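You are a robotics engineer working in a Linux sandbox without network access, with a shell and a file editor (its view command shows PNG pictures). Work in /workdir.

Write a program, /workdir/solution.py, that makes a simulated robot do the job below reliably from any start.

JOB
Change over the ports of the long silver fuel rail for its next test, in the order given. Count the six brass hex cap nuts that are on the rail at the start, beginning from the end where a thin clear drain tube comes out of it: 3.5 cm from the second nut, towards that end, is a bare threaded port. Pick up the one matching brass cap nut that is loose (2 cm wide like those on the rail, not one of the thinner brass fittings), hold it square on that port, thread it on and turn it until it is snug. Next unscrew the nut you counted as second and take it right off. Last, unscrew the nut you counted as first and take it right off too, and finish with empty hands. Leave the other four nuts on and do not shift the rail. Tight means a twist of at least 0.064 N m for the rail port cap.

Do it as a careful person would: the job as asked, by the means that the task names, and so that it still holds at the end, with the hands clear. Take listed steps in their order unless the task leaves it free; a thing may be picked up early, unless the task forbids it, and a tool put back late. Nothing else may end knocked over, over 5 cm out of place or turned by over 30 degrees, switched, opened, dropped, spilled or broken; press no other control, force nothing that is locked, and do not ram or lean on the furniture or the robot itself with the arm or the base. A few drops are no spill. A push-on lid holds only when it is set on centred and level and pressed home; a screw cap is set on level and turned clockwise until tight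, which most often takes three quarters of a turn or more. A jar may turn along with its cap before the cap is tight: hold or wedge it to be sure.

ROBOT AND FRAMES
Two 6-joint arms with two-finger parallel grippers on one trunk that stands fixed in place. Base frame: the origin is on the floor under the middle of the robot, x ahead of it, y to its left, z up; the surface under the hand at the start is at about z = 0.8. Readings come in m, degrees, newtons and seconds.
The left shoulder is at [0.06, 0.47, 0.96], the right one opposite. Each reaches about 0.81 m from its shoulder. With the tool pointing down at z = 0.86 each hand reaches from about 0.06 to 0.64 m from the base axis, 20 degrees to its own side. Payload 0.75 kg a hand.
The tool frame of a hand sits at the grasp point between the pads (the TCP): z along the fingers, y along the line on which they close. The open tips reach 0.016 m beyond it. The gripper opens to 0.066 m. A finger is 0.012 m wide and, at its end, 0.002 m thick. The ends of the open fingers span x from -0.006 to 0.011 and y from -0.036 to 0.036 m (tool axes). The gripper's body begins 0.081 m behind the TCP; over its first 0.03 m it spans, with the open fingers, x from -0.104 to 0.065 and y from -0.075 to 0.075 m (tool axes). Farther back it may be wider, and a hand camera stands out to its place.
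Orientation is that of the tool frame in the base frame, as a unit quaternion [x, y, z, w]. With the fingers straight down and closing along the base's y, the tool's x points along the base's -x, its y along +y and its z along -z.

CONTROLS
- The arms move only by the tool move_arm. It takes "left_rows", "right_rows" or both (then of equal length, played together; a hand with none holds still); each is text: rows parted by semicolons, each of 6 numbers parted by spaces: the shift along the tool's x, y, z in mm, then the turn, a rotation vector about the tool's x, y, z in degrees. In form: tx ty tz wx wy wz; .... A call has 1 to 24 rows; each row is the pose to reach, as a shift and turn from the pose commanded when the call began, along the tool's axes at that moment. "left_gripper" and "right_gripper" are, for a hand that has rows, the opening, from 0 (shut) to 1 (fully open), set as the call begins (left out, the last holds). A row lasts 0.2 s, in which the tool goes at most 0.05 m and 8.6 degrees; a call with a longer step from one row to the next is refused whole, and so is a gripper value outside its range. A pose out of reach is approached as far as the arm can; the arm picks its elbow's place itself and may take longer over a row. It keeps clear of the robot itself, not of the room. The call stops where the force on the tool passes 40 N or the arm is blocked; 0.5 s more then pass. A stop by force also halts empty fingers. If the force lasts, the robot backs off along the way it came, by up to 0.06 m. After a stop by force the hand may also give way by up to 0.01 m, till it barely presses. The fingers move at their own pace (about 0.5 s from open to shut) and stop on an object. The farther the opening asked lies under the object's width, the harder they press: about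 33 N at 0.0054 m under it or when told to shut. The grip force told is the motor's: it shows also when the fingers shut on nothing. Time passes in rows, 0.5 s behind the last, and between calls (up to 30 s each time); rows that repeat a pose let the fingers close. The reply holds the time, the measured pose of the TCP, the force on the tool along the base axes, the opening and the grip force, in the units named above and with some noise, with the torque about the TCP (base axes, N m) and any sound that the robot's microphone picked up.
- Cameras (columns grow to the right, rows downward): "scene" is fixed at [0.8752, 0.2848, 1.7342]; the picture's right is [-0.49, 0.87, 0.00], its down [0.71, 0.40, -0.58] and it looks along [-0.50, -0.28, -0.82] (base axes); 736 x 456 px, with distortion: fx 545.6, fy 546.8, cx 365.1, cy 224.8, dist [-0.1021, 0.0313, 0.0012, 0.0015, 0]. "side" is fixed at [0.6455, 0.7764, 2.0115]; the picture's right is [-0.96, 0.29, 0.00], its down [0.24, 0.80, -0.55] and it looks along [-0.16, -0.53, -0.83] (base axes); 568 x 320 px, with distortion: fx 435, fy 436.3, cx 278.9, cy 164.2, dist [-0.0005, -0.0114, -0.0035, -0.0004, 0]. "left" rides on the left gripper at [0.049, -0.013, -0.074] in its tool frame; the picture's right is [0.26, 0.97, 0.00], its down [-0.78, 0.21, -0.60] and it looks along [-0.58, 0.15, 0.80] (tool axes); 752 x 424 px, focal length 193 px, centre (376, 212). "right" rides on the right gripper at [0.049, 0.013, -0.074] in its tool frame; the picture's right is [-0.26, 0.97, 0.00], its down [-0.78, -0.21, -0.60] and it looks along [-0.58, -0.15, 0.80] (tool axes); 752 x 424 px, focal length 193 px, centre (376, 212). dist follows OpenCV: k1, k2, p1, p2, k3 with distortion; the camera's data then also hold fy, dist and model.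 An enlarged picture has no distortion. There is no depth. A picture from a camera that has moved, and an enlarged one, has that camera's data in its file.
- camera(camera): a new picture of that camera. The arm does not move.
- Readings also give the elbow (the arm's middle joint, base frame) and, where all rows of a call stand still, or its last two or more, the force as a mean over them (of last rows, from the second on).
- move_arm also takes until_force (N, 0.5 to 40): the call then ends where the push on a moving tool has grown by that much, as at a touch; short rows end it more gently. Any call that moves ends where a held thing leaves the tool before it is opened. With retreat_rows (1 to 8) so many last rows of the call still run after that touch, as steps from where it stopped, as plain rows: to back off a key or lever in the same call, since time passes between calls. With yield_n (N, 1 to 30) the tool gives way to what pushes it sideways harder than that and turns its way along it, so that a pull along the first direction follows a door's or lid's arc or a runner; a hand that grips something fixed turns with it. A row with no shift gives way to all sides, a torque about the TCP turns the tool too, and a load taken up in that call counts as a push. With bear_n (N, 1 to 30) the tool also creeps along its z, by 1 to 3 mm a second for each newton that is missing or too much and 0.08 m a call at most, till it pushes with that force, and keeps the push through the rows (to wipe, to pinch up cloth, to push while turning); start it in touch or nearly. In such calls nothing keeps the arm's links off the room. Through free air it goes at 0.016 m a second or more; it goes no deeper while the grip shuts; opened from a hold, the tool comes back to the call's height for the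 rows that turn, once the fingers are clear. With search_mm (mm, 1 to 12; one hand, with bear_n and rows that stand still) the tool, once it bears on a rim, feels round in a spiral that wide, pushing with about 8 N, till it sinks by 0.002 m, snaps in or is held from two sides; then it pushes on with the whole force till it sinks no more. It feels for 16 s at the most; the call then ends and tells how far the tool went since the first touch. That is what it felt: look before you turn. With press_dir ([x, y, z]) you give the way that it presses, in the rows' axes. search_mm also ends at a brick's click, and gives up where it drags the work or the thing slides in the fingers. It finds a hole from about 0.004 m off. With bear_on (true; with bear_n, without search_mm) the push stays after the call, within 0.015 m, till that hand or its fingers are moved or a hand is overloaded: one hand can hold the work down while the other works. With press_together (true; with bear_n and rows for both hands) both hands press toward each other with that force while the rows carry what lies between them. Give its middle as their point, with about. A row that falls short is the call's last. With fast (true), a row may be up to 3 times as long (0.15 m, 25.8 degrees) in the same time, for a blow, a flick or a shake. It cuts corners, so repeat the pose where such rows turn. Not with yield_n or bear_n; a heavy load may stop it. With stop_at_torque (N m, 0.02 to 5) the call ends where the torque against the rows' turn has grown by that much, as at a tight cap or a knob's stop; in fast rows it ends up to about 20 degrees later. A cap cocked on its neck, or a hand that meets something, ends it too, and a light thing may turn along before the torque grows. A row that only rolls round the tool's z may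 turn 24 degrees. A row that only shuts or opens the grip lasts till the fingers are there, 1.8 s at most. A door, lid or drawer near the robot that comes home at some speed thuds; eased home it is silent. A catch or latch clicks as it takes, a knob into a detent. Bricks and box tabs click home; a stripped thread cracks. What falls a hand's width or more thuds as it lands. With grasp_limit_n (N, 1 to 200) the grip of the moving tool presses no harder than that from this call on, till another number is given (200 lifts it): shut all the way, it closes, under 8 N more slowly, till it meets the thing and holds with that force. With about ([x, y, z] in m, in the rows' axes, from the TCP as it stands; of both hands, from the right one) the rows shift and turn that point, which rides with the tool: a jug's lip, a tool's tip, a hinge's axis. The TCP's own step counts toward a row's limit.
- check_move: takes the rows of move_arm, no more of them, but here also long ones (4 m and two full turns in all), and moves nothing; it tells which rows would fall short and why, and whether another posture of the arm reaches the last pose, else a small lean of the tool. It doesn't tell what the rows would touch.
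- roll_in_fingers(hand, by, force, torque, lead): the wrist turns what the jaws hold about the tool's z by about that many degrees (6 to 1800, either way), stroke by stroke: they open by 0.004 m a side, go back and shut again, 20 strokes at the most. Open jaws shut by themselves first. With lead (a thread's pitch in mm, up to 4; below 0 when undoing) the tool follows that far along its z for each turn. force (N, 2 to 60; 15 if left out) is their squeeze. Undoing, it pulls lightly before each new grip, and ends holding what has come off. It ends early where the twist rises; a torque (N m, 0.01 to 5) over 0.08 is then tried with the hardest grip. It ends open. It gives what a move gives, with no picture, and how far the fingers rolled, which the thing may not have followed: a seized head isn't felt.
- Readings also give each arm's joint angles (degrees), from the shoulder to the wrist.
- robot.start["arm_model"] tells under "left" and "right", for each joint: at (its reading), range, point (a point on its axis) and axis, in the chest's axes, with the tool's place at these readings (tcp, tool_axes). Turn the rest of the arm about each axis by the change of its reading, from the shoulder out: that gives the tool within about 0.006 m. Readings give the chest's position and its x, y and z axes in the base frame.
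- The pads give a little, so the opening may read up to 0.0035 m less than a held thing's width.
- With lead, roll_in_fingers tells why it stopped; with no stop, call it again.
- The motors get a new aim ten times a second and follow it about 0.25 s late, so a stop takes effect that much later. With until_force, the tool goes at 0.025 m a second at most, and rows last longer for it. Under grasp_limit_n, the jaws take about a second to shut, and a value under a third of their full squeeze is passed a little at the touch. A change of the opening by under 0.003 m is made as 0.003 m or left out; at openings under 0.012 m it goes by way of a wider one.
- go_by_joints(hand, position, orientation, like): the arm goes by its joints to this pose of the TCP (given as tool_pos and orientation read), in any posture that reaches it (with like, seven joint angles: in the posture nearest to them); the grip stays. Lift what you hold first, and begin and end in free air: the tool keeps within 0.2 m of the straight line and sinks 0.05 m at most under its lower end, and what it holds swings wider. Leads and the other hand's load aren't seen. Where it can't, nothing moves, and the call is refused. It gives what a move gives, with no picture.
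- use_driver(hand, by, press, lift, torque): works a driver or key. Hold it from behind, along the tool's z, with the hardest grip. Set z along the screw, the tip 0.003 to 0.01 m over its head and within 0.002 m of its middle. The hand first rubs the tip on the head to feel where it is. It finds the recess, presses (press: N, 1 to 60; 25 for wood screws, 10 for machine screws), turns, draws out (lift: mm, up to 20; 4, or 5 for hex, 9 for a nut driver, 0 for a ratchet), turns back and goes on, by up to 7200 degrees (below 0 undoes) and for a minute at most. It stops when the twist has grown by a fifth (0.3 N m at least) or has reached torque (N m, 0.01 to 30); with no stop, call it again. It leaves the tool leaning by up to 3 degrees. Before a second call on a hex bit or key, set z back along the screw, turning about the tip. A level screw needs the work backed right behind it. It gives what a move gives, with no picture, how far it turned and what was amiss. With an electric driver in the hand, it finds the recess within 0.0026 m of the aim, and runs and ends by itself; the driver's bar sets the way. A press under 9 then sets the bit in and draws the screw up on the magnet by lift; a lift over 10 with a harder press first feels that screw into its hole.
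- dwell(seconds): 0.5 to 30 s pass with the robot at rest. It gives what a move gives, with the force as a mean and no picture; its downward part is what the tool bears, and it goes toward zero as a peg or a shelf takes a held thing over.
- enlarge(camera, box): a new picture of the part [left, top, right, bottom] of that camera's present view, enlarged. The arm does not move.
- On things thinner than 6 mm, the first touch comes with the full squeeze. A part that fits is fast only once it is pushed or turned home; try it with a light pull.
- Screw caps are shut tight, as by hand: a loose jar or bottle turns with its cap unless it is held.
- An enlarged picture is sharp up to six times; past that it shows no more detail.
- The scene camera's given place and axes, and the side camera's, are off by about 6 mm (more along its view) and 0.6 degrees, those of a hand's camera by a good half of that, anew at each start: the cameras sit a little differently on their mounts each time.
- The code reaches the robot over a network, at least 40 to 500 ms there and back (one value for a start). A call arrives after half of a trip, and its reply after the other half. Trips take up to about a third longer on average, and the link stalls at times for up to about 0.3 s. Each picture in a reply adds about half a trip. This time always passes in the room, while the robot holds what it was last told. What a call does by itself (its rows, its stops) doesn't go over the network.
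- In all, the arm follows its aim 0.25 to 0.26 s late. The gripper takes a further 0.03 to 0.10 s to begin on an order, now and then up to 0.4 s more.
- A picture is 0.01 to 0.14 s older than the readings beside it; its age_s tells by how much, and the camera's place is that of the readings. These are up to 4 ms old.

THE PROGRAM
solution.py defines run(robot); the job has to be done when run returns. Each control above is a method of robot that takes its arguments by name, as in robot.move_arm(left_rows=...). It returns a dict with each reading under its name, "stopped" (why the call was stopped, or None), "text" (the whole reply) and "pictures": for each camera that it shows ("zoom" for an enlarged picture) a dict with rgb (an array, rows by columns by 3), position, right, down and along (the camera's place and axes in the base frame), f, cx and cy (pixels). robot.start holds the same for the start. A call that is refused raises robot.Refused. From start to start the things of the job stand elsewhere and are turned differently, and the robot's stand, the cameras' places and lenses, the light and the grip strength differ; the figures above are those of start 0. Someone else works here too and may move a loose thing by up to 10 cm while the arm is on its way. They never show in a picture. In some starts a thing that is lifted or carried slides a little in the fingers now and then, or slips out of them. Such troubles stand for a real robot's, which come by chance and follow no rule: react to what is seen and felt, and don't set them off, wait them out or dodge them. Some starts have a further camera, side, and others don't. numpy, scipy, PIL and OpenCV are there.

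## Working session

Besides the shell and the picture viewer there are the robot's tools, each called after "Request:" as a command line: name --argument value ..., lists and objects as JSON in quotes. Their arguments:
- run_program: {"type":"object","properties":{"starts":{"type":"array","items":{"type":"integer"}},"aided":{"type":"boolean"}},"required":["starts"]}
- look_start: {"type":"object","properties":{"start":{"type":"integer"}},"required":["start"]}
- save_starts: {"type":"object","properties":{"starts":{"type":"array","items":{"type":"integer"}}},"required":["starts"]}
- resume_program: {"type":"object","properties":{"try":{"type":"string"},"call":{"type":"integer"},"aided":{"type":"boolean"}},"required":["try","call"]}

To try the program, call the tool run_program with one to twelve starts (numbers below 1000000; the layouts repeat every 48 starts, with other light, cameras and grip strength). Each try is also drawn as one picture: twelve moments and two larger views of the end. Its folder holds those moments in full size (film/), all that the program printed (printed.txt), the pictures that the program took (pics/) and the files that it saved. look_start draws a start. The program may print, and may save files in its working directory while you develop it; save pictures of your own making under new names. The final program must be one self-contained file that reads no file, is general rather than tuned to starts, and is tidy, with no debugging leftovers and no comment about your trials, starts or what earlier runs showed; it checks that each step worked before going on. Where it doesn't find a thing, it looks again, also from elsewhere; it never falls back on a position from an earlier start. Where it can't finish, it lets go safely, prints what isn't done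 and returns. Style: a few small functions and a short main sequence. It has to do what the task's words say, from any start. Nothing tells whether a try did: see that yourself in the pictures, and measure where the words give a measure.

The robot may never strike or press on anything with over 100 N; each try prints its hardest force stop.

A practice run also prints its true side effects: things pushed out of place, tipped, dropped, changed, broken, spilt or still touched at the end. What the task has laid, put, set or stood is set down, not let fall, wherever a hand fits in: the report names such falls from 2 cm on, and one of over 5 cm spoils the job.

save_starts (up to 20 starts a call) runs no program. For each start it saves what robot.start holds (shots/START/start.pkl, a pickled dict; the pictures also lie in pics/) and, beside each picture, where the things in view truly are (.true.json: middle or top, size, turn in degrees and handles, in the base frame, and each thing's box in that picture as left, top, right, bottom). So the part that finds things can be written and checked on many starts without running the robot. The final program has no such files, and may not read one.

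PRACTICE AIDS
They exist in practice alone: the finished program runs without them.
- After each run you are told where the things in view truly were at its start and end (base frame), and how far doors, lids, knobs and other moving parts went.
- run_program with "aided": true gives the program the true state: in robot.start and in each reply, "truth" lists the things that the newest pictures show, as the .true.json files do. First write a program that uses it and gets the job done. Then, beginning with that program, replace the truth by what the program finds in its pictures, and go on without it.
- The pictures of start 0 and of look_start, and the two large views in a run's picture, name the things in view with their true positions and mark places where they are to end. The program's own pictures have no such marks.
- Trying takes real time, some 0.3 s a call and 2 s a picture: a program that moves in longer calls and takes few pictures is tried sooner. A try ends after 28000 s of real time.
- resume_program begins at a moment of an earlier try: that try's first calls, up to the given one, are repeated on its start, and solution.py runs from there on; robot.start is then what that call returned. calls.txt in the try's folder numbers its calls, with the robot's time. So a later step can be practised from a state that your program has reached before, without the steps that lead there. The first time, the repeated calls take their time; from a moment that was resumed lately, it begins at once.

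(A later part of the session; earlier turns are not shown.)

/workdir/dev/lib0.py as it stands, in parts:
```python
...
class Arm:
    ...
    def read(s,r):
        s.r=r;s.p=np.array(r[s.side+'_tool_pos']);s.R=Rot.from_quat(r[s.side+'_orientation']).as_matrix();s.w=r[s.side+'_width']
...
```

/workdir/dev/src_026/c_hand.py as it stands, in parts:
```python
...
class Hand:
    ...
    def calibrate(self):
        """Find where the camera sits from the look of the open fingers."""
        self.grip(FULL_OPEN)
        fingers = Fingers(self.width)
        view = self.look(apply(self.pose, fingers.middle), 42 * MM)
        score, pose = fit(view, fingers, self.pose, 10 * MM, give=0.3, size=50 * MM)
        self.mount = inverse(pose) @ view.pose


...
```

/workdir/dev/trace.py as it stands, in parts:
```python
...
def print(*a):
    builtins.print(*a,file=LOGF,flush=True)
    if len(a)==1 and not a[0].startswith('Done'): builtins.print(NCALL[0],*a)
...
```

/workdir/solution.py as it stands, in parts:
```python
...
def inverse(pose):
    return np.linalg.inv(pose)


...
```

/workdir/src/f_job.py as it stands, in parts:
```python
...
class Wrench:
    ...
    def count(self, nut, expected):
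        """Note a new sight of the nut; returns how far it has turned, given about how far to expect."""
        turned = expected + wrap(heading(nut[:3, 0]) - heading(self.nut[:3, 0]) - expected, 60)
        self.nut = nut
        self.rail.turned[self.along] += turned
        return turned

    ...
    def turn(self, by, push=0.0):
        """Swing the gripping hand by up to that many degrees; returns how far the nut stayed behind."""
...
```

```bash
cd /workdir; cat src/f_job.py
```

```text
# ---------------------------------------------------------------- carrying a nut

def line_up(hand, nut, azimuth, lean, height=0.0):
    """By sight, bring the open fingers round a nut, or that high above it. Returns the nut's pose."""
    for slack in np.linspace(1, 2.5, 8):
        nut = hand.see(nut, 7 * MM)
        goal = raised(grasp(nut, azimuth, lean), height)
        miss = (goal - hand.pose)[:3, 3] @ spin(azimuth * UP) / MM
        askew = np.linalg.norm(turn_of(goal @ inverse(hand.pose)))
        if np.all(np.abs(np.r_[miss, askew]) < slack * np.array([1.5, 1.3, 1.8, 1.8])):
            return nut
        hand.go(goal)
    raise Unfinished("the fingers could not be lined up with the nut")


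def way_in(hand, rail, nut, lean):
    """An azimuth from which a hand can take a nut off the table, or None."""
    azimuths = across_flats(nut, heading(nut[:3, 3] - hand.chain.shoulder) + np.array([0, -60, 60]))
    return next((azimuth for azimuth in azimuths if can_hold(hand, rail, grasp(nut, azimuth, lean))), None)


def pick_up(hand, nut, azimuth, lean):
    hand.grip(OPEN)
    hover(hand, nut, azimuth, lean)
    nut = spot(hand, nut)
    azimuth = across_flats(nut, azimuth)
    hand.go(raised(grasp(nut, azimuth, lean), 80 * MM))
    nut = hand.level(hand.see(nut, 12 * MM))
    for height in (ABOVE, 0):
        azimuth = across_flats(nut, azimuth)
        hand.go(raised(grasp(nut, azimuth, lean), height), 8 * MM)
        nut = line_up(hand, nut, azimuth, lean, height)
    hand.grip(0, 30)
    hand.held = inverse(hand.pose) @ nut
    hand.shift(30 * MM * UP)
    hand.see_held()


def lower(hand, goal):
    """Let a held nut down towards a goal, and on until the table bears it."""
    hand.go(raised(goal, 12 * MM), 8 * MM)
    hand.tare()
    for _ in range(16):
        hand.shift(-3 * MM * UP, 2 * MM)
        if hand.strain()[2] < -6 * MM:
            break
    hand.relax()


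def set_down(hand, rail, near):
    """Stand the held nut on bare mat, as near to a point as may be."""
    goals = (hand.standing(place, heading(place - hand.chain.shoulder) + aside)
             for place, aside in product(free_places(hand.robot, rail, near), (0, 35, -35)))
    goal = next((goal for goal in goals if can_hold(hand, rail, goal)), None)
    if goal is None:
        raise Unfinished("there is no free place for the nut")
    place = (goal @ hand.held)[:3, 3]
    hand.travel(goal)
    hand.go(raised(goal, 30 * MM))
    with suppress(Unfinished):
        hand.see_held()
    if hand.held is None:
        raise Unfinished("the nut slipped out on its way to the table")
    lower(hand, hand.standing(place, azimuth_of(goal)))
    nut = hand.pose @ hand.held
    hand.let_go()
    return hand.see(about(swing(nut[:3, 2], UP), nut[:3, 3]) @ nut, 10 * MM)


def fetch_cap(hands, rail):
    """Take the loose cap with a hand and lean that also suit the port. Where none can, or where the cap
    has fallen over, first stand it nearer to such a hand. Returns the stance for the port."""
    suited = sorted(stances(hands, rail, PORT), key=lambda s: s[1] - min(np.ptp(s[2]), 50))
    cap = find_cap(hands, rail)
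    for _ in range(3):
        leans = (25, 10, 0, 40) if stands(cap) else angle_between(cap[:3, 2], UP) + np.array([-34, -20, 0, 25])
        for hand, lean, arc in suited * stands(cap) + [(hand, lean, None) for lean in leans for hand in hands]:
            azimuth = way_in(hand, rail, cap, lean)
            if azimuth is not None:
                clear_for(hand, hands)
                pick_up(hand, cap, azimuth, lean)
                if arc:
                    return hand, lean, arc
                cap = set_down(hand, rail, (cap + suited[0][0].home)[:3, 3] / 2)
                break
    raise Unfinished("no hand can bring the cap nut to the port")


def ease_on(hand, port, azimuth):
    """By sight and light touch, work the held cap down over the port. The camera is least sure of
    distance; how high the cap seems while it rests on the port's rim tells that error."""
    rests = [RIM]
    for _ in range(70):
        view = hand.look((apply(port, Port.middle) + apply(hand.pose @ hand.held, Nut.middle)) / 2, 34 * MM)
        cap = hand.see_held(view)
        port = hand.see(port, 4 * MM, Port, [(Nut, cap)], 0.3, view)
        seems, sight = (cap - port)[:3, 3] / MM, cap[:3, 3] - view.eye
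        *miss, height = seems - sight / sight[2] * (np.median(rests) - RIM)
        if height < 4.5 and np.hypot(*miss) < 2:
            return
        if angle_between(cap[:3, 2], UP) > 4:
            hand.shift(max(16 - height, 0) * MM * UP)
            hand.go(hand.standing(port[:3, 3] + 18 * MM * UP, azimuth))
        elif height > RIM + 1.1:
            hand.tare()
            hand.shift(-np.r_[miss, np.clip(height - RIM - (-1 if np.hypot(*miss) < 0.8 else 2), 0, 3)] * MM)
        elif height > RIM - 1.1:
            stray = spin(137 * len(rests) * UP)[0, :2] * min(0.04 * len(rests), 0.8)
            rests.append(seems[2])
            hand.shift(np.r_[stray - miss, -2 - hand.strain()[2] / MM] * MM)
        else:
            hand.shift(-np.r_[miss, 4 + hand.strain()[2] / MM] * MM)
    raise Unfinished("the cap nut did not go onto the port")


def place_cap(hands, rail):
    hand, lean, arc = fetch_cap(hands, rail)
    azimuth = np.mean(arc)
    hover(hand, rail.seat(NUTS[1]), azimuth, lean)
    hand.see_held()
    sight_rail(hand, rail, NUTS[1])
    port = rail.seat(PORT)
    hand.go(hand.standing(port[:3, 3] + 45 * MM * UP, azimuth))
    port = hand.level(hand.see(port, 12 * MM, Port, [(Nut, hand.see_held())], 3))
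    hand.go(hand.standing(port[:3, 3] + 21 * MM * UP, azimuth), 8 * MM)
    ease_on(hand, port, azimuth)
    hand.let_go()
    rail.nuts.add(PORT)
    rail.turned[PORT] = 0.0


# ---------------------------------------------------------------- turning a nut

class Wrench:
    """A hand that swings about the axis of a nut on the rail. A leaning hand's readings stray along
    the swing, so it first goes over the arc and notes where the nut appears from each side."""

    def __init__(self, hands, rail, along):
        hand = survey(hands, rail, along)
        self.hand, self.lean, self.arc = stances([hand], rail, along)[0]
        self.rail, self.along = rail, along
        self.marks, self.track = np.linspace(*self.arc, 2 + int(np.ptp(self.arc) * min(self.lean, 30) / 1200)), []
        hand.go(raised(grasp(rail.seat(along), np.mean(self.arc), self.lean), ABOVE + 10 * MM))
        self.nut = hand.level(hand.see(rail.seat(along), 12 * MM))
        for mark in self.marks:
            hand.follow([raised(grasp(self.nut, a, self.lean), ABOVE) for a in self.sweep(mark)])
            self.nut = hand.see(self.nut, 12 * MM)
            self.track.append(self.nut)
        line_up(hand, self.nut, self.arc[1], self.lean, ABOVE)
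        hand.go(self.pose_at(self.arc[1]), 8 * MM)

    def azimuth(self):
        return np.mean(self.arc) + wrap(azimuth_of(self.hand.pose) - np.mean(self.arc))

    def sweep(self, azimuth):
        return np.linspace(self.azimuth(), azimuth, int(abs(azimuth - self.azimuth()) / 7) + 2)[1:]

    def nut_at(self, azimuth):
        k = min(np.interp(azimuth, self.marks, range(len(self.marks))), len(self.marks) - 1.001)
        return blend(*self.track[int(k):int(k) + 2], k % 1)

    def pose_at(self, azimuth):
        return grasp(self.nut_at(azimuth), azimuth, self.lean)

    def count(self, nut, expected):
        """Note a new sight of the nut; returns how far it has turned, given about how far to expect."""
        turned = expected + wrap(heading(nut[:3, 0]) - heading(self.nut[:3, 0]) - expected, 60)
        self.nut = nut
        self.rail.turned[self.along] += turned
        return turned

    def take_hold(self, way, force):
        """Open, swing back against the way of turning, and grip two flats."""
        back = self.arc[way < 0]
        start = across_flats(self.nut, back + 28 * way)
        if np.ptp(self.arc) - abs(start - back) < 20:
            start = back
        self.hand.grip(OPEN)
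        self.hand.follow([self.pose_at(a) for a in self.sweep(start)])
        guess = frame(self.nut[:3, :3], self.nut_at(start)[:3, 3])
        self.count(line_up(self.hand, guess, start, self.lean), 0)
        self.track = frame(pos=(self.nut - guess)[:3, 3]) @ self.track
        self.hand.tare()
        self.hand.grip(0, force)
        if not self.hand.holds():
            raise Unfinished("the fingers missed the nut")

    def turn(self, by, push=0.0):
        """Swing the gripping hand by up to that many degrees; returns how far the nut stayed behind."""
        hand, start, before = self.hand, self.azimuth(), self.hand.pose
        held = inverse(self.pose_at(start)) @ frame(pos=-hand.strain() - push * UP) @ before
        hand.follow([self.pose_at(a) @ held for a in self.sweep(np.clip(start + by, *self.arc))])
        if np.linalg.norm(hand.strain() + push * UP / 2) > 2 * MM:
            hand.relax()
        swung = self.azimuth() - start
        return np.sign(by) * (swung - self.count(hand.see(hand.pose @ inverse(before) @ self.nut, 5 * MM), swung))

    def lift_off(self):
        """By sight, ease the gripped nut up its port; put it back if it holds on or slides in the fingers.
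        Returns whether it is off."""
        hand, risen = self.hand, np.zeros(3)
        hand.held = gripped = inverse(hand.pose) @ self.nut
        for pulls in range(10):
            hand.shift(np.r_[-risen[:2], 6 * MM + min(2 * pulls * MM - hand.strain()[2], 0)], 2 * MM)
            risen = (hand.see_held() - self.nut)[:3, 3]
            if risen[2] > RIM * MM:
                break
            holds_on = risen[2] < 2.5 * MM and self.rail.turned[self.along] < THREAD + 60 * pulls
            if holds_on or (risen[2] < 5 * MM and (hand.held - gripped)[2, 3] > 2 * MM):
                hand.held = None
                hand.shift(-risen - hand.strain())
                return False
        hand.shift(25 * MM * UP, 5 * MM)
        hand.see_held()
        return True


def tighten(hands, rail):
    """Turn the cap clockwise until it stays behind and pries the fingers apart, at about 0.2 N m.
    Returns whether it ran down its thread before that."""
    wrench = Wrench(hands, rail, PORT)
    for _ in range(40):
        wrench.take_hold(-1, 20)
        lag, width = 0, wrench.hand.width
        for _ in range(7):
            lag += wrench.turn(-max(rail.turned[PORT] + THREAD - 100, 21), 3 * MM)
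            if lag > 8 and wrench.hand.width > width + 0.6 * MM:
                wrench.hand.let_go()
                print(f"The cap nut came tight after {-rail.turned[PORT]:.0f} degrees.")
                return -rail.turned[PORT] > 0.6 * THREAD
            width = min(width, wrench.hand.width)
            if wrench.azimuth() < wrench.arc[0] + 5:
                break
    return False


def take_off(hands, rail, along):
    """Turn a nut anticlockwise until it can be lifted off its port."""
    if along not in rail.nuts:
        return
    wrench = Wrench(hands, rail, along)
    for _ in range(50):
        wrench.take_hold(1, 28)
        lag = wrench.turn(180)
        if rail.turned[along] > THREAD and wrench.lift_off():
            return rail.nuts.remove(along)
    raise Unfinished("the nut did not come off")


# ---------------------------------------------------------------- the job

def empty_hands(hands, rail):
    """Set down a loose nut that a hand carries, and let go of one that is on the rail."""
    for hand in hands:
        if hand.held is not None and hand.holds():
            set_down(hand, rail, hand.pose[:3, 3])
        elif hand.width < OPEN - 2 * MM:
            hand.let_go()


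def cap_port(hands, rail):
    """Set the cap on the port and tighten it. If it binds early or finds no thread, it comes off again."""
    survey(hands, rail, NUTS[1])
    if PORT not in rail.nuts:
        place_cap(hands, rail)
    if not tighten(hands, rail):
        rail.turned[PORT] = THREAD
        take_off(hands, rail, PORT)
        raise Unfinished("the cap nut did not run home on its thread")


def persist(step, hands, rail, *more):
    """Do a step, beginning it anew with empty hands a few times if it fails."""
    for left in reversed(range(5)):
        try:
            empty_hands(hands, rail)
            return step(hands, rail, *more)
        except (Unfinished, hands[0].robot.Refused) as trouble:
            print(f"{step.__name__}: {trouble}")
            if not left:
                raise


def run(robot):
    steps = [("cap the bare port tightly", cap_port), ("take off the second nut", take_off, NUTS[1]),
             ("take off the first nut", take_off, NUTS[0]), ("empty the hands", empty_hands)]
    hands, rail = [], None
    try:
        hands = [Hand(robot, side) for side in ("left", "right")]
        rail = find_rail(hands)
        for _, step, *more in list(steps):
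            persist(step, hands, rail, *more)
            print(f"Done: {steps.pop(0)[0]}.")
    except (Unfinished, robot.Refused) as trouble:
        print(f"Not done: {', '.join(step[0] for step in steps)} ({trouble}).")
        with suppress(Unfinished, robot.Refused):
            empty_hands(hands, rail)
    with suppress(robot.Refused):
        clear_for(None, hands)
```

```bash
cd /workdir; cat dev/span.sh; cat dev/build.sh; cat dev/lint.py; cat dev/brief.py; ls runs | tail -30; python3 dev/brief.py 027
```

```text
awk -v a=$2 -v b=$3 '$1+0>0{n=$1+0} n>=a && n<=b {print}' runs/$1/log.txt | cut -c1-${4:-200}
cd /workdir; cat src/[a-f]_*.py $1 dev/trace.py > solution.py;  python3 dev/lint.py solution.py; date
import ast,sys,builtins
t=ast.parse(open(sys.argv[1]).read())
defs={n.name for n in ast.walk(t) if isinstance(n,(ast.FunctionDef,ast.ClassDef))}
stored={n.attr for n in ast.walk(t) if isinstance(n,ast.Attribute) and isinstance(n.ctx,ast.Store)}
glob={n.id for b in t.body if not isinstance(b,ast.FunctionDef) for n in ast.walk(b) if isinstance(n,ast.Name) and isinstance(n.ctx,ast.Store) and not isinstance(b,ast.ClassDef)}
glob|={a.asname or a.name for n in ast.walk(t) if isinstance(n,(ast.Import,ast.ImportFrom)) for a in n.names}|{b.name for b in t.body if isinstance(b,(ast.FunctionDef,ast.ClassDef))}|set(dir(builtins))
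cls={n.id for b in t.body if isinstance(b,ast.ClassDef) for s in b.body if isinstance(s,ast.Assign) for n in ast.walk(s) if isinstance(n,ast.Name)}
for n in ast.walk(t):
    if isinstance(n,ast.Attribute):
        o=n.value.id if isinstance(n.value,ast.Name) else getattr(n.value,'attr','')
        if o in('rail','hand','self','wrench','view','chain','other','Nut','Port','shape','zoom') and n.attr not in defs|stored|cls|{'__name__'}: print('LINT attr',n.lineno,o,n.attr)
fs=[b for b in t.body if isinstance(b,ast.FunctionDef)]+[m for b in t.body if isinstance(b,ast.ClassDef) for m in b.body if isinstance(m,ast.FunctionDef)]
sig={}
for f in fs:
    loc={n.id for n in ast.walk(f) if isinstance(n,ast.Name) and isinstance(n.ctx,ast.Store)}|{n.arg for n in ast.walk(f) if isinstance(n,ast.arg)}|{n.name for n in ast.walk(f) if isinstance(n,(ast.FunctionDef,ast.ExceptHandler))}
    for n in ast.walk(f):
        if isinstance(n,ast.Name) and n.id not in loc|glob: print('LINT name',n.lineno,n.id)
    a=[x.arg for x in f.args.args if x.arg not in('self','cls')];sig.setdefault(f.name,[]).append((len(a)-len(f.args.defaults),99 if f.args.vararg or f.args.kwarg else len(a)))
for n in ast.walk(t):
    if isinstance(n,ast.Call) and not any(isinstance(a,ast.Starred) for a in n.args):
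        k=getattr(n.func,'id',getattr(n.func,'attr',''));c=len(n.args)+len(n.keywords)
        if k in sig and k!='lower' and not any(lo<=c<=hi for lo,hi in sig[k]): print('LINT args',n.lineno,k)
import re,glob,sys,numpy as np
vec=lambda s:np.array([float(x) for x in s.split()])
for f in sorted(glob.glob('runs/%s_*/log.txt'%sys.argv[1])):
    L=open(f).read().split('\n');its=[];sec='';F=0;qs=[];slide=0;w=0;prev=None;turns=[];last=None;picks=0;stops=0
    for l in L:
        if l.startswith('>>'):
            sec=l.split()[1]
            if sec=='ease_on': its.append(0)
            picks+=sec=='pick_up'
        m=re.search(r'F \[(.*?)\].* w ([\d.]+)',l)
        if m:
            F=max(F,np.linalg.norm(eval(m[1])));w=float(m[2]);stops+='stopped' in l
            if w>22: prev=None
        if 'fit Port' in l and sec=='ease_on': its[-1]+=1
        m=re.search(r'fit Nut ([\d.]+).*tool \[(.*?)\]',l)
        if m and sec!='spot':
            qs.append(float(m[1]));t=vec(m[2])
            if w<22 and np.linalg.norm(t)<40:
                if prev is not None: slide=max(slide,np.linalg.norm(t-prev))
                prev=t
        if l.startswith('TURN'): last=l.split()[1]
        if l.startswith('Done: ') and 'empty' not in l: turns.append(last)
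    print(f[5:-8],'picks',picks,'seat',its,'F %.0f'%F,'stops',stops,'qmin',min(qs or [0]),'slide %.1f'%slide,*turns)
025_start56
025_start60
025_start65
025_start68
025_start75
025_start76
026_start100
026_start101
026_start102
026_start103
026_start104
026_start113
026_start123
026_start124
026_start96
026_start97
026_start98
026_start99
027_start105
027_start106
027_start107
027_start108
027_start109
027_start110
027_start111
027_start112
027_start114
027_start115
027_start116
027_start124
027_start105 picks 1 seat [8] F 34 stops 0 qmin 0.65 slide 0.8 -735 838 833
027_start106 picks 1 seat [16] F 39 stops 0 qmin 0.56 slide 3.6 -738 778 806
027_start107 picks 1 seat [10] F 30 stops 0 qmin 0.6 slide 2.6 -735 829 837
027_start108 picks 1 seat [8] F 31 stops 0 qmin 0.56 slide 3.1 -721 832 833
027_start109 picks 1 seat [11] F 28 stops 0 qmin 0.66 slide 2.5 -742 722 828
027_start110 picks 1 seat [10] F 31 stops 0 qmin 0.6 slide 1.3 -722 775 817
027_start111 picks 1 seat [7] F 31 stops 0 qmin 0.59 slide 0.4 -735 822 824
027_start112 picks 1 seat [7] F 32 stops 0 qmin 0.68 slide 1.5 -736 794 775
027_start114 picks 1 seat [7] F 35 stops 0 qmin 0.57 slide 3.0 -721 743 820
027_start115 picks 1 seat [9] F 37 stops 0 qmin 0.55 slide 1.7 -736 759 741
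027_start116 picks 1 seat [7] F 34 stops 0 qmin 0.56 slide 1.5 -735 834 830
027_start124 picks 1 seat [18] F 34 stops 0 qmin 0.67 slide 0.4 -747 764 724
```

```bash
cd /workdir; d=$(ls -d runs/*026*98* | head -1); echo $d; ls $d; head -c 1500 $d/printed.txt; cat dev/trace.py
```

```text
runs/026_start98
calls.txt
film
film.png
log.txt
ov0003.jpg
ov0006.jpg
ov0009.jpg
ov0010.jpg
ov0011.jpg
ov0012.jpg
ov0014.jpg
ov0018.jpg
ov0020.jpg
ov0022.jpg
ov0024.jpg
ov0026.jpg
ov0028.jpg
ov0031.jpg
ov0034.jpg
ov0036.jpg
ov0037.jpg
ov0038.jpg
ov0040.jpg
ov0041.jpg
ov0043.jpg
ov0045.jpg
ov0047.jpg
ov0049.jpg
ov0051.jpg
ov0053.jpg
ov0055.jpg
ov0057.jpg
ov0064.jpg
ov0065.jpg
ov0067.jpg
ov0069.jpg
ov0071.jpg
ov0072.jpg
ov0076.jpg
ov0079.jpg
ov0082.jpg
ov0084.jpg
ov0087.jpg
ov0090.jpg
ov0092.jpg
ov0095.jpg
ov0098.jpg
ov0101.jpg
ov0104.jpg
ov0107.jpg
ov0110.jpg
ov0113.jpg
ov0115.jpg
ov0117.jpg
ov0119.jpg
ov0121.jpg
ov0123.jpg
ov0126.jpg
ov0128.jpg
ov0132.jpg
ov0139.jpg
ov0140.jpg
ov0142.jpg
ov0144.jpg
ov0146.jpg
ov0147.jpg
ov0151.jpg
ov0154.jpg
ov0157.jpg
ov0160.jpg
ov0163.jpg
ov0166.jpg
ov0169.jpg
ov0171.jpg
ov0174.jpg
ov0177.jpg
ov0180.jpg
ov0183.jpg
ov0186.jpg
ov0188.jpg
ov0190.jpg
ov0192.jpg
ov0194.jpg
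ov0199.jpg
ov0210.jpg
ov0216.jpg
ov0218.jpg
ov0220.jpg
ov0222.jpg
ov0224.jpg
ov0225.jpg
ov0227.jpg
ov0229.jpg
ov0233.jpg
ov0235.jpg
ov0237.jpg
ov0239.jpg
ov0242.jpg
ov0245.jpg
ov0247.jpg
ov0249.jpg
ov0251.jpg
ov0254.jpg
ov0257.jpg
ov0260.jpg
ov0263.jpg
ov0265.jpg
ov0267.jpg
ov0270.jpg
ov0273.jpg
ov0275.jpg
ov0278.jpg
ov0281.jpg
ov0283.jpg
ov0286.jpg
ov0289.jpg
ov0291.jpg
ov0294.jpg
ov0297.jpg
ov0300.jpg
ov0303.jpg
ov0305.jpg
ov0307.jpg
ov0310.jpg
ov0313.jpg
ov0315.jpg
ov0318.jpg
ov0321.jpg
ov0324.jpg
ov0327.jpg
ov0330.jpg
ov0333.jpg
ov0335.jpg
ov0338.jpg
ov0340.jpg
ov0342.jpg
ov0344.jpg
ov0349.jpg
ov0361.jpg
pics
printed.txt
solution.py
134 The cap nut came tight after 720 degrees.
REAL 1203 s


# ======== development tracing (not part of the final program)
import pickle,time,functools
np.set_printoptions(precision=1,suppress=True,linewidth=200)
def extra(r):
    return [l for l in r['text'].split('\n') if l and not l.startswith(('left_','right_','chest','time_s')) and 'joints allow' not in l and 'stops so far' not in l]
def ps(P):
    return '%s tilt %s yaw %.1f'%(P[:3,3]*1000,np.degrees(P[:2,2]),wrap(heading(P[:3,0]),60))
NCALL=[0]
class Counted:
    def __init__(s,robot): s.r=robot;s.Refused=robot.Refused;s.start=robot.start
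    def __getattr__(s,n):
        f=getattr(s.r,n)
        def g(**k):
            NCALL[0]+=1;r=f(**k);s.last=r;return r
        return g
_fit=fit
def fit(view,shape,guess,reach,screens=(),give=5.0,size=17*MM):
    q,P=_fit(view,shape,guess,reach,screens,give,size)
    name=getattr(shape,'__name__','Fingers')
    im=view.rgb[...,::-1].copy();e=seen_edges(view,shape,P,screens)
    if len(e):
        for p in drawn(view,e,P)[0]: cv2.circle(im,tuple(int(np.clip(round(x),-9999,9999)) for x in p),1,(0,255,0),-1)
    cv2.imwrite('ov%04d.jpg'%NCALL[0],im,[cv2.IMWRITE_JPEG_QUALITY,70])
    tool=''
    if screens:
        T=inverse(screens[0][1])@P;tool='tool %s ax %s'%(T[:3,3]*1000,np.degrees(np.arcsin(T[:2,2])))
    print('%4d   fit %s %.2f'%(NCALL[0],name,q),ps(P),'d',(P-guess)[:3,3]*1000,tool)
    return q,P
_note=Hand.note
def note(h,r):
    _note(h,r);k=h.side
    if hasattr(h,'angles'):
        print('%4d %s t%.0f'%(NCALL[0],k[0],r['time_s']),h.pose[:3,3]*1000,'az %.0f'%(heading(h.pose[:3,1])-90),'strain',h.strain()*1000,'F',r[k+'_ft_force'],'Tz',r[k+'_torque'][2],'w %.1f'%(h.width*1000),r[k+'_grasp_force'],r['stopped'] or '',extra(r) or '')
        if JOINTS:
            m=h.chain.solve(h.as_read(h.pose),h.angles)
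            print('       J meant',np.round(h.angles-getattr(h,'_a',h.angles),2).tolist(),'got',np.round(m-getattr(h,'_m',m),2).tolist(),'lead',np.round(h.lead,2).tolist(),'lag',np.round(h.angles+h.lead-m,2).tolist());h._a=h.angles;h._m=m
JOINTS=False
Hand.note=note
def traced(f):
    @functools.wraps(f)
    def g(*a,**k):
        print('>>',f.__qualname__,[round(float(x),3) for x in a if isinstance(x,(int,float))]);r=f(*a,**k)
        if f.__name__=='stances': print('<< STANCE',[(x[0].side,x[1],np.round(x[2])) for x in r[:2]])
        return r
    return g
for _n in 'stances find_cap spot sight_rail line_up lower pick_up place_cap ease_on tighten take_off set_down'.split():
    if _n in globals(): globals()[_n]=traced(globals()[_n])
Wrench.take_hold=traced(Wrench.take_hold)
_turn=Wrench.turn
def turn(w,by,push=0.0):
    w0=w.hand.width;r=_turn(w,by,push);print('TURN',round(w.rail.turned[w.along]),round(r,1),round((w.hand.width-w0)/MM,1));return r
Wrench.turn=turn
_run=run
import builtins
LOGF=open('log.txt','w')
def print(*a):
    builtins.print(*a,file=LOGF,flush=True)
    if len(a)==1 and not a[0].startswith('Done'): builtins.print(NCALL[0],*a)
def run(robot):
    t=time.time()
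    try: _run(Counted(robot));robot.camera(camera='scene')
    except Exception:
        import traceback;tb=traceback.format_exc();print('CRASH',tb);builtins.print('CRASH',tb.strip().split('\n')[-1])
    finally: builtins.print('REAL %.0f s'%(time.time()-t))
```

```bash
cd /workdir; sh dev/span.sh 026_start98 262 275 190; echo ...; sh dev/span.sh 026_start98 330 345 190; grep -n "TURN" runs/026_start98/log.txt | awk '{print $2}' | tr '\n' ' '
```

```text
 262 r t397 [473.  -23.  889.3] az 26 strain [ 0.6 -0.4 -1.4] F [-14.8, -19.1, -1.4] Tz 0.05 w 25.2 0.1  
>> line_up [26.369, 25.0]
 263   fit Nut 0.82 [475.3 -22.7 864.4] tilt [0.5 0.2] yaw -4.6 d [-0.4 -0.2 -0.1] tool [ 8.5 -0.8 23.5] ax [-25.5   0.2]
 264 r t398 [474.5 -24.1 889.5] az 25 strain [-1.1 -0.2 -3.9] F [8.6, 9.6, 2.7] Tz -0.06 w 25.2 0.1  
 265   fit Nut 0.85 [475.5 -22.9 864.7] tilt [0.2 0.2] yaw -4.5 d [ 0.2 -0.3  0.3] tool [ 9.2  0.5 23.1] ax [-25.4   0.4]
 266 r t400 [472.9 -24.5 884.8] az 26 strain [-1.   0.2 -1.4] F [13.1, 15.5, -4.1] Tz 0.07 w 25.2 0.0  
 267   fit Nut 0.80 [475.5 -22.7 864.4] tilt [0.4 0.3] yaw -4.5 d [ 0.   0.2 -0.3] tool [ 5.8  0.3 19.8] ax [-25.5   0.5]
 268 r t402 [472.3 -24.2 885.3] az 26 strain [ 0.6 -0.3 -0.5] F [13.5, 15.3, -0.3] Tz -0.1 w 16.2 26.1  
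 269 r t405 [473.1 -23.8 887.1] az 86 strain [ 0.2 -1.4  0.6] F [-17.6, -11.9, 0.5] Tz -0.11 w 16.2 25.7  
 270   fit Nut 0.70 [473.3 -20.1 866.6] tilt [ 0.1 -0.7] yaw -4.0 d [-0.1 -0.4  0.3] tool [ 5.9 -0.  20. ] ax [-25.9   0.1]
TURN 204 0.4 0.0
>> Wrench.take_hold [1.0, 28.0]
 271 r t408 [472.7 -24.1 887. ] az 87 strain [ 0.6 -1.1  0.7] F [-3.1, -2.8, -1.3] Tz -0.12 w 25.2 0.0  
 272 r t411 [474.1 -25.4 887.3] az 26 strain [-0.5  0.4  0.4] F [-6.5, -7.9, 2.1] Tz -0.02 w 25.2 0.0  
>> line_up [25.96, 25.0]
 273   fit Nut 0.83 [475.  -23.5 864.8] tilt [0.3 0.4] yaw -4.6 d [-0.6 -0.7  0.4] tool [ 7.8  1.4 21.1] ax [-24.9   0.1]
 274 r t412 [472.8 -23.9 886.4] az 26 strain [-0.8 -0.3  1.5] F [12.0, 16.0, 1.5] Tz 0.01 w 25.2 0.0  
 275   fit Nut 0.80 [475.7 -22.7 865.7] tilt [0.5 0.3] yaw -4.6 d [0.7 0.8 0.9] tool [ 5.7 -0.2 20.1] ax [-25.    0.2]
...
 330   fit Nut 0.73 [473.4 -20.2 868.5] tilt [-0.  -0.3] yaw -4.7 d [0.3 0.1 0. ] tool [ 6.5  0.  22.4] ax [-25.3  -0.3]
TURN 683 0.1 0.0
>> Wrench.take_hold [1.0, 28.0]
 331 r t499 [472.8 -24.  891.5] az 86 strain [0.2 0.2 0.7] F [-6.7, -4.2, -0.9] Tz -0.07 w 25.2 0.1  
 332 r t502 [471.4 -23.1 889.5] az 25 strain [ 1.3 -0.4  0.6] F [-14.5, -18.4, -1.9] Tz 0.08 w 25.2 0.1  
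>> line_up [25.293, 25.0]
 333   fit Nut 0.81 [475.3 -22.7 867. ] tilt [0.5 0.2] yaw -5.1 d [ 0.3 -0.2  0.3] tool [ 5.9 -1.4 22. ] ax [-24.8   0. ]
 334 r t504 [473.5 -24.4 889.8] az 25 strain [0.6 0.  0.4] F [-16.2, -19.0, -0.9] Tz 0.03 w 25.2 0.0  
 335   fit Nut 0.82 [475.3 -22.7 867.1] tilt [0.5 0.3] yaw -5.2 d [-0.1  0.   0. ] tool [ 7.3  0.8 21.7] ax [-24.9  -0. ]
 336 r t506 [474.1 -23.7 890. ] az 25 strain [-0.6 -0.7 -0.2] F [-12.3, -13.9, 0.5] Tz 0.02 w 16.3 24.4  
 337 r t508 [473.5 -22.2 892.5] az 86 strain [-0.8 -0.1 -0. ] F [-19.7, -16.3, -1.9] Tz -0.07 w 16.2 23.7  
 338   fit Nut 0.78 [473.5 -20.5 869.5] tilt [ 0.4 -0.5] yaw -4.5 d [ 0.3 -0.2 -0.1] tool [ 8.4  0.  21.5] ax [-25.   -0.3]
TURN 744 0.4 -0.1
 339 r t510 [474.  -22.  897.1] az 86 strain [-1.3 -0.3  1.4] F [4.9, 5.3, -8.1] Tz -0.06 w 16.2 23.9  
 340   fit Nut 0.76 [474.  -20.4 874.1] tilt [ 0.5 -0.3] yaw -4.5 d [ 0.  -0.1 -0. ] tool [ 8.4 -0.  21.5] ax [-25.2  -0.2]
 341 r t513 [473.2 -22.  905.3] az 86 strain [-1.1 -0.5 -0.8] F [-2.1, -3.2, -8.1] Tz -0.05 w 16.2 23.6  
 342   fit Nut 0.73 [473.3 -20.4 882.3] tilt [ 0.3 -0.3] yaw -4.4 d [-0. -0.  0.] tool [ 8.4  0.  21.5] ax [-25.1  -0.2]
 343 r t516 [472.3 -22.2 930.1] az 86 strain [-0.2 -0.3 -0.6] F [-2.4, -0.8, -7.5] Tz -0.02 w 16.2 24.2  
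 344   fit Nut 0.76 [472.3 -20.6 907.2] tilt [ 0.4 -0.5] yaw -4.5 d [-0.  -0.   0.1] tool [ 8.4  0.  21.4] ax [-24.9  -0.2]
Done: take off the first nut.
>> set_down []
-128 -247 -367 -488 -608 -630 -650 -671 -692 -712 -720 -720 123 244 364 484 603 724 23 84 144 204 264 323 383 444 504 564 623 683 744 
```

```bash
cd /workdir; grep -n "TURN 724" runs/026_start98/log.txt; awk '/TURN 724/{f=1} f{print; c++} c>26{exit}' runs/026_start98/log.txt | cut -c1-170; echo; for s in 109 124; do echo == $s; awk '/TURN 72[24] /{f=1} f{print; c++} c>12{exit}' runs/027_start$s/log.txt | cut -c1-170; done
```

```text
258:TURN 724 0.5 0.0
TURN 724 0.5 0.0
 187 l t296 [473.9 170.1 892.4] az 30 strain [-0.9 -0.4  3.1] F [2.7, -1.2, -10.1] Tz -0.02 w 16.1 24.0  
 188   fit Nut 0.62 [471.5 169.  873. ] tilt [ 0.5 -0.1] yaw 0.7 d [-0.  -0.1  0.2] tool [ 2.2 -0.2 19.5] ax [0.8 0.9]
 189 l t298 [473.8 170.2 897.7] az 30 strain [-0.2 -0.7  2.7] F [-0.2, 0.8, -9.1] Tz 0.05 w 16.1 23.6  
 190   fit Nut 0.63 [471.3 169.2 878.3] tilt [ 0.7 -0.4] yaw 1.0 d [-0.   0.1  0. ] tool [ 2.2 -0.1 19.4] ax [0.8 0.7]
 191 l t301 [474.5 169.7 905.2] az 30 strain [-0.  -0.7  1.2] F [-2.7, 0.6, -9.0] Tz 0.03 w 16.1 23.2  
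 192   fit Nut 0.62 [472.1 168.8 885.6] tilt [ 0.8 -0.4] yaw 1.1 d [ 0.1  0.1 -0.3] tool [ 2.1 -0.1 19.7] ax [0.7 0.6]
 193 l t304 [473.9 170.2 930.3] az 30 strain [ 0.6 -1.2  1.1] F [-0.7, 0.9, -9.2] Tz -0.01 w 16.1 23.8  
 194   fit Nut 0.64 [471.5 169.2 910.7] tilt [ 0.8 -0.3] yaw 0.8 d [ 0. -0. -0.] tool [ 2.1 -0.1 19.7] ax [0.7 0.8]
Done: take off the second nut.
>> set_down []
 196 l t306 [474.1 169.6 995.6] az 30 strain [-0.3 -0.1  5.1] F [-17.5, 11.8, -8.3] Tz -0.01 w 16.1 23.9  
 197 l t308 [568.2 369.8 983.5] az -11 strain [ -94.4 -200.3   17.2] F [6.1, -2.3, 6.1] Tz 0.06 w 16.1 24.1  
 198 l t311 [595.5 366.  850.1] az -11 strain [ 0.7 -1.4 -0.4] F [-17.8, 2.6, 1.9] Tz 0.02 w 16.1 23.5  
 199   fit Nut 0.66 [592.8 366.9 827.7] tilt [ 3.5 -1.4] yaw 19.3 d [-0.2  0.3 -2.8] tool [ 2.3  0.1 22.5] ax [-2.5 -0. ]
>> lower []
 200 l t313 [595.5 364.8 833.1] az -11 strain [ 0.4 -1.3  1. ] F [25.0, -6.8, -5.0] Tz -0.03 w 16.1 24.2  
 201 l t314 [594.7 364.5 830.1] az -11 strain [0.8 0.3 0. ] F [-3.0, 0.7, 2.5] Tz 0.02 w 16.1 24.1  
 202 l t315 [593.7 365.  826.5] az -11 strain [ 1.8 -0.2  0.6] F [-23.5, 4.1, 1.5] Tz -0.02 w 16.1 24.3  
 203 l t317 [594.3 365.6 825.5] az -11 strain [ 1.2 -0.8 -1.4] F [-8.2, 0.9, 2.4] Tz 0.01 w 16.1 23.8  
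 204 l t318 [596.2 366.7 822.8] az -11 strain [-0.7 -1.9 -1.7] F [-1.7, 0.7, 4.8] Tz 0.03 w 16.1 23.8  
 205 l t319 [597.  366.7 822.2] az -11 strain [-1.5 -1.9 -4.1] F [-18.3, 5.2, 6.3] Tz 0.01 w 16.1 23.6  
 206 l t320 [597.3 366.6 822.1] az -11 strain [-1.8 -1.8 -7. ] F [-5.9, 1.8, 10.5] Tz 0.02 w 16.1 23.8  
 207 l t321 [597.4 366.4 822.2] az -11 strain [-0.1  0.2 -0.1] F [-22.0, 4.3, 2.5] Tz -0.03 w 16.1 24.3  
 208 l t323 [597.2 366.3 822. ] az -11 strain [0.1 0.3 0.1] F [7.7, -1.8, 1.0] Tz 0.01 w 25.0 0.0  
 209 l t325 [599.2 365.6 858.5] az -11 strain [-1.9  1.  -1.4] F [-2.1, -0.3, -9.2] Tz -0.02 w 25.0 0.0  
 210   fit Nut 0.69 [594.6 366.8 799.8] tilt [1.6 0.1] yaw 20.3 d [-1.5 -0.1  0.2] tool [ 7.3  0.1 58.4] ax [-4.1  0.6]

== 109
TURN 722 0.5 0.0
 207 l t285 [482.9 103.8 900.4] az 25 strain [ 0.1  0.6 -0.7] F [0.4, 2.0, -8.5] Tz -0.07 w 16.1 24.1  
 208   fit Nut 0.66 [481.7 103.5 878.9] tilt [ 1.2 -0.4] yaw -4.4 d [-0. -0. -0.] tool [ 4.8 -0.  21. ] ax [-10.5  -0.3]
 209 l t288 [482.7 104.3 904.3] az 25 strain [0.4 0.5 1.4] F [0.2, -2.0, -8.0] Tz -0.04 w 16.1 23.6  
 210   fit Nut 0.68 [481.4 103.9 882.8] tilt [ 1.3 -0.3] yaw -4.4 d [ 0. -0.  0.] tool [ 4.8 -0.  21. ] ax [-10.5  -0.2]
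 211 l t290 [482.7 104.9 929.1] az 25 strain [ 0.4 -0.1  1.6] F [1.0, -0.4, -8.5] Tz -0.01 w 16.1 24.4  
 212   fit Nut 0.70 [481.5 104.5 907.5] tilt [ 1.4 -0. ] yaw -4.2 d [ 0.   0.  -0.2] tool [ 4.8 -0.  21.1] ax [-10.7  -0.2]
Done: take off the second nut.
>> set_down []
 214 l t292 [465.  122.2 989.1] az 26 strain [-0.   0.1  1.6] F [13.8, -12.8, 0.6] Tz -0.04 w 16.1 23.8  
 215 l t294 [606.1 361.  987.5] az -11 strain [-141.1 -238.7    3.2] F [-17.1, 2.8, -2.4] Tz 0.03 w 16.1 24.1  
 216 l t297 [619.4 359.9 853.1] az -11 strain [-0.9 -0.1 -1.5] F [3.2, -1.3, 5.2] Tz -0.01 w 16.1 24.6  
 217   fit Nut 0.70 [618.7 360.  831.4] tilt [-0.4  0. ] yaw 19.2 d [ 0.   0.  -0.1] tool [ 4.8  0.  21.2] ax [-10.6  -0.3]
== 124
TURN 724 0.5 0.0
 461 l t554 [575.2 140.  899.5] az 4 strain [0.4 1.  3.1] F [-3.5, 3.6, -9.7] Tz -0.16 w 16.2 29.1  
 462   fit Nut 0.76 [577.4 140.  877.7] tilt [-0.2  0.5] yaw -25.6 d [-0.1 -0.   0. ] tool [ 5.6 -0.  21.2] ax [-20.2   0.1]
 463 l t556 [575.2 140.1 904. ] az 4 strain [0.2 1.1 3.5] F [-1.0, 0.5, -9.1] Tz -0.16 w 16.2 28.5  
 464   fit Nut 0.76 [577.4 140.  882.2] tilt [-0.2  0.5] yaw -25.3 d [-0. -0. -0.] tool [ 5.6 -0.  21.2] ax [-20.2   0.1]
 465 l t558 [574.4 140.3 910. ] az 4 strain [0.7 1.  3.5] F [-0.3, 2.0, -10.7] Tz -0.11 w 16.2 29.0  
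 466   fit Nut 0.75 [576.6 140.3 888.1] tilt [-0.2  0.5] yaw -25.7 d [ 0.   0.  -0.1] tool [ 5.5  0.  21.3] ax [-20.3   0. ]
 467 l t560 [573.8 139.7 935.3] az 4 strain [1.3 1.6 3.2] F [-1.0, 0.5, -9.6] Tz -0.1 w 16.2 28.6  
 468   fit Nut 0.76 [576.  139.7 913.5] tilt [-0.2  0.6] yaw -25.1 d [ 0. -0.  0.] tool [ 5.5 -0.  21.2] ax [-20.3   0.1]
Done: take off the first nut.
>> set_down []
 470 l t563 [551.3 154.8 991.4] az 3 strain [1.2 3.5 0.2] F [17.0, -12.8, 0.2] Tz -0.11 w 16.2 28.7  
 471 l t564 [424.3 186.5 982. ] az -38 strain [128.2 -28.2   9.6] F [14.2, -11.3, 1.4] Tz 0.0 w 16.2 28.8  
```

```bash
cd /workdir; cat > dev/slides.py <<'E'
import re,glob,sys,numpy as np
vec=lambda s:np.array([float(x) for x in s.split()])
for pat in sys.argv[1:]:
  for f in sorted(glob.glob('runs/%s*/log.txt'%pat)):
    prev=None;w=0;sec='';out=[];zmax=0
    for l in open(f):
        if l.startswith('>>'): sec=l.split()[1]
        m=re.search(r'F \[(.*?)\].* w ([\d.]+)',l)
        if m:
            w=float(m[2])
            if w>22: prev=None
        m=re.search(r'fit Nut ([\d.]+).*tool \[(.*?)\] ax \[(.*?)\]',l)
        if m and sec!='spot':
            t=vec(m[2])
            if w<22 and np.linalg.norm(t)<40:
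                zmax=max(zmax,t[2])
                if prev is not None and np.linalg.norm(t-prev[0])>2.2: out.append('%s %s %s->%s ax %s->%s'%(l.split()[0],sec,prev[0],t,prev[1],vec(m[3])[0]))
                prev=t,vec(m[3])[0]
    if out: print(f[5:-8],'zmax',zmax,' | '.join(out))
E
python3 dev/slides.py 024 026 027 | cut -c1-330
```

```text
024_start58 zmax 23.7 197 line_up [15.   0.1 20.2]->[14.2  0.4 22.9] ax -55.7->-55.7
024_start74 zmax 22.9 218 set_down [ 2.6 -0.2 19. ]->[ 2.4  0.  21.7] ax -0.4->-1.8
024_start80 zmax 28.7 333 set_down [ 4.7  0.  19.9]->[ 6.2 -0.  28.7] ax -10.3->-12.2
024_start82 zmax 23.6 185 line_up [ 7.6  0.2 22.8]->[ 9.6  0.1 21.7] ax -25.2->-25.4 | 399 set_down [ 1.7  0.1 21.2]->[ 1.8  0.1 23.4] ax -0.2->-2.9
024_start83 zmax 24.9 38 ease_on [ 4.1  0.1 21.3]->[ 5.4  0.  23.5] ax -19.9->-23.2 | 226 set_down [ 1.9 -0.4 21. ]->[ 1.8  0.2 24.9] ax -4.8->-5.1
024_start94 zmax 26.5 40 line_up [ 4.7  0.  21.1]->[ 6.1  0.2 24.5] ax -19.5->-23.1 | 49 ease_on [ 6.1  0.2 24.5]->[ 7.7  0.  26.5] ax -23.1->-27.3 | 245 line_up [ 3.5  0.1 20.2]->[ 3.1  0.2 24.6] ax -10.8->-10.5 | 264 set_down [ 3.7  0.  20.6]->[ 4.   0.3 24.5] ax -9.5->-10.0
026_start100 zmax 24.1 374 set_down [ 3.5  0.  18.9]->[ 3.5  0.  21.5] ax 0.3->0.3
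026_start102 zmax 24.4 356 set_down [ 8.3 -0.1 21. ]->[10.2  0.1 24.4] ax -30.3->-31.8
026_start103 zmax 22.4 294 line_up [ 0.8  0.1 19.8]->[ 0.6  0.1 22.4] ax 0.3->0.4
026_start97 zmax 24.0 286 line_up [ 1.5  0.1 20.6]->[ 1.2 -0.  24. ] ax -0.2->-0.2
026_start98 zmax 26.9 199 set_down [ 2.1 -0.1 19.7]->[ 2.3  0.1 22.5] ax 0.7->-2.5 | 349 set_down [ 8.4  0.  21.4]->[11.   0.1 26.9] ax -24.9->-26.6
027_start106 zmax 24.5 39 line_up [ 8.7  0.2 20.3]->[11.2  0.4 22.9] ax -43.2->-46.6 | 352 set_down [11.1  0.2 21.8]->[13.3  0.1 22.9] ax -35.1->-42.0
027_start107 zmax 23.1 46 ease_on [ 1.9  0.2 20.2]->[ 2.4  0.1 22.7] ax -0.0->-3.3
027_start108 zmax 24.3 39 line_up [ 4.9  0.2 21.3]->[ 6.1  0.3 24.2] ax -19.9->-22.4 | 341 line_up [ 1.8  0.1 21.2]->[ 1.4 -0.  23.8] ax 0.2->0.2
027_start109 zmax 24.7 142 line_up [ 4.9  0.  21.8]->[ 2.5  0.3 22.5] ax -20.2->-20.0
027_start114 zmax 23.4 179 line_up [ 8.6  0.  22.5]->[11.2  0.  21.1] ax -29.9->-29.7
```

```bash
cd /workdir; grep -h "fit Fingers" runs/02[4-7]_*/log.txt | awk '{print $4}' | sort -n | sed -n '1,5p;$p'; python3 -m pyflakes --version 2>&1 | head -1; cp -r src dev/src_027
```

```text
0.91
0.92
0.94
0.94
0.95
1.00
python3.13: No module named pyflakes
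```

```bash
cd /workdir; ls dev | grep src_; python3 - <<'E'
import re
def sub(f,a,b):
    s=open(f).read()
    if a not in s: print('absent',f,a[:40]); return
    assert s.count(a)==1
    open(f,'w').write(s.replace(a,b))
sub('src/f_job.py','        lag = wrench.turn(180)\n','        wrench.turn(180)\n')
sub('src/c_hand.py','''        self.mount = inverse(pose) @ view.pose
''','''        if score > 0.45:
            self.mount = inverse(pose) @ view.pose
''')
E
cat src/[a-f]_*.py > solution.py; python3 dev/lint.py solution.py; wc -l solution.py; awk 'length>120' solution.py | wc -l; grep -n -i -E "open\(|imwrite|pickle|trial|start [0-9]|debug|truth" solution.py; python3 -c "import solution"; diff -r src dev/src_027
python3 - <<'E'
import ast,re
s=open('/workdir/solution.py').read();t=ast.parse(s)
# unused functions / locals
names=[n.name for n in ast.walk(t) if isinstance(n,(ast.FunctionDef,ast.ClassDef))]
for n in set(names):
    if len(re.findall(r'\b%s\b'%n,s))<=names.count(n) and not n.startswith('__'): print('unused def',n)
for f in ast.walk(t):
    if isinstance(f,ast.FunctionDef):
        st={n.id for n in ast.walk(f) if isinstance(n,ast.Name) and isinstance(n.ctx,ast.Store)}|{a.arg for a in f.args.args}
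        ld={n.id for n in ast.walk(f) if isinstance(n,ast.Name) and isinstance(n.ctx,ast.Load)}
        u=st-ld-{'_','self','cls'}
        if u: print('unused local',f.name,u)
E
```

```text
src_018
src_020
src_024
src_026
src_027
1132 solution.py
0
diff -r src/c_hand.py dev/src_027/c_hand.py
247,248c247
<         if score > 0.45:
<             self.mount = inverse(pose) @ view.pose
---
>         self.mount = inverse(pose) @ view.pose
diff -r src/f_job.py dev/src_027/f_job.py
244c244
<         wrench.turn(180)
---
>         lag = wrench.turn(180)
unused local edges {'eye'}
```

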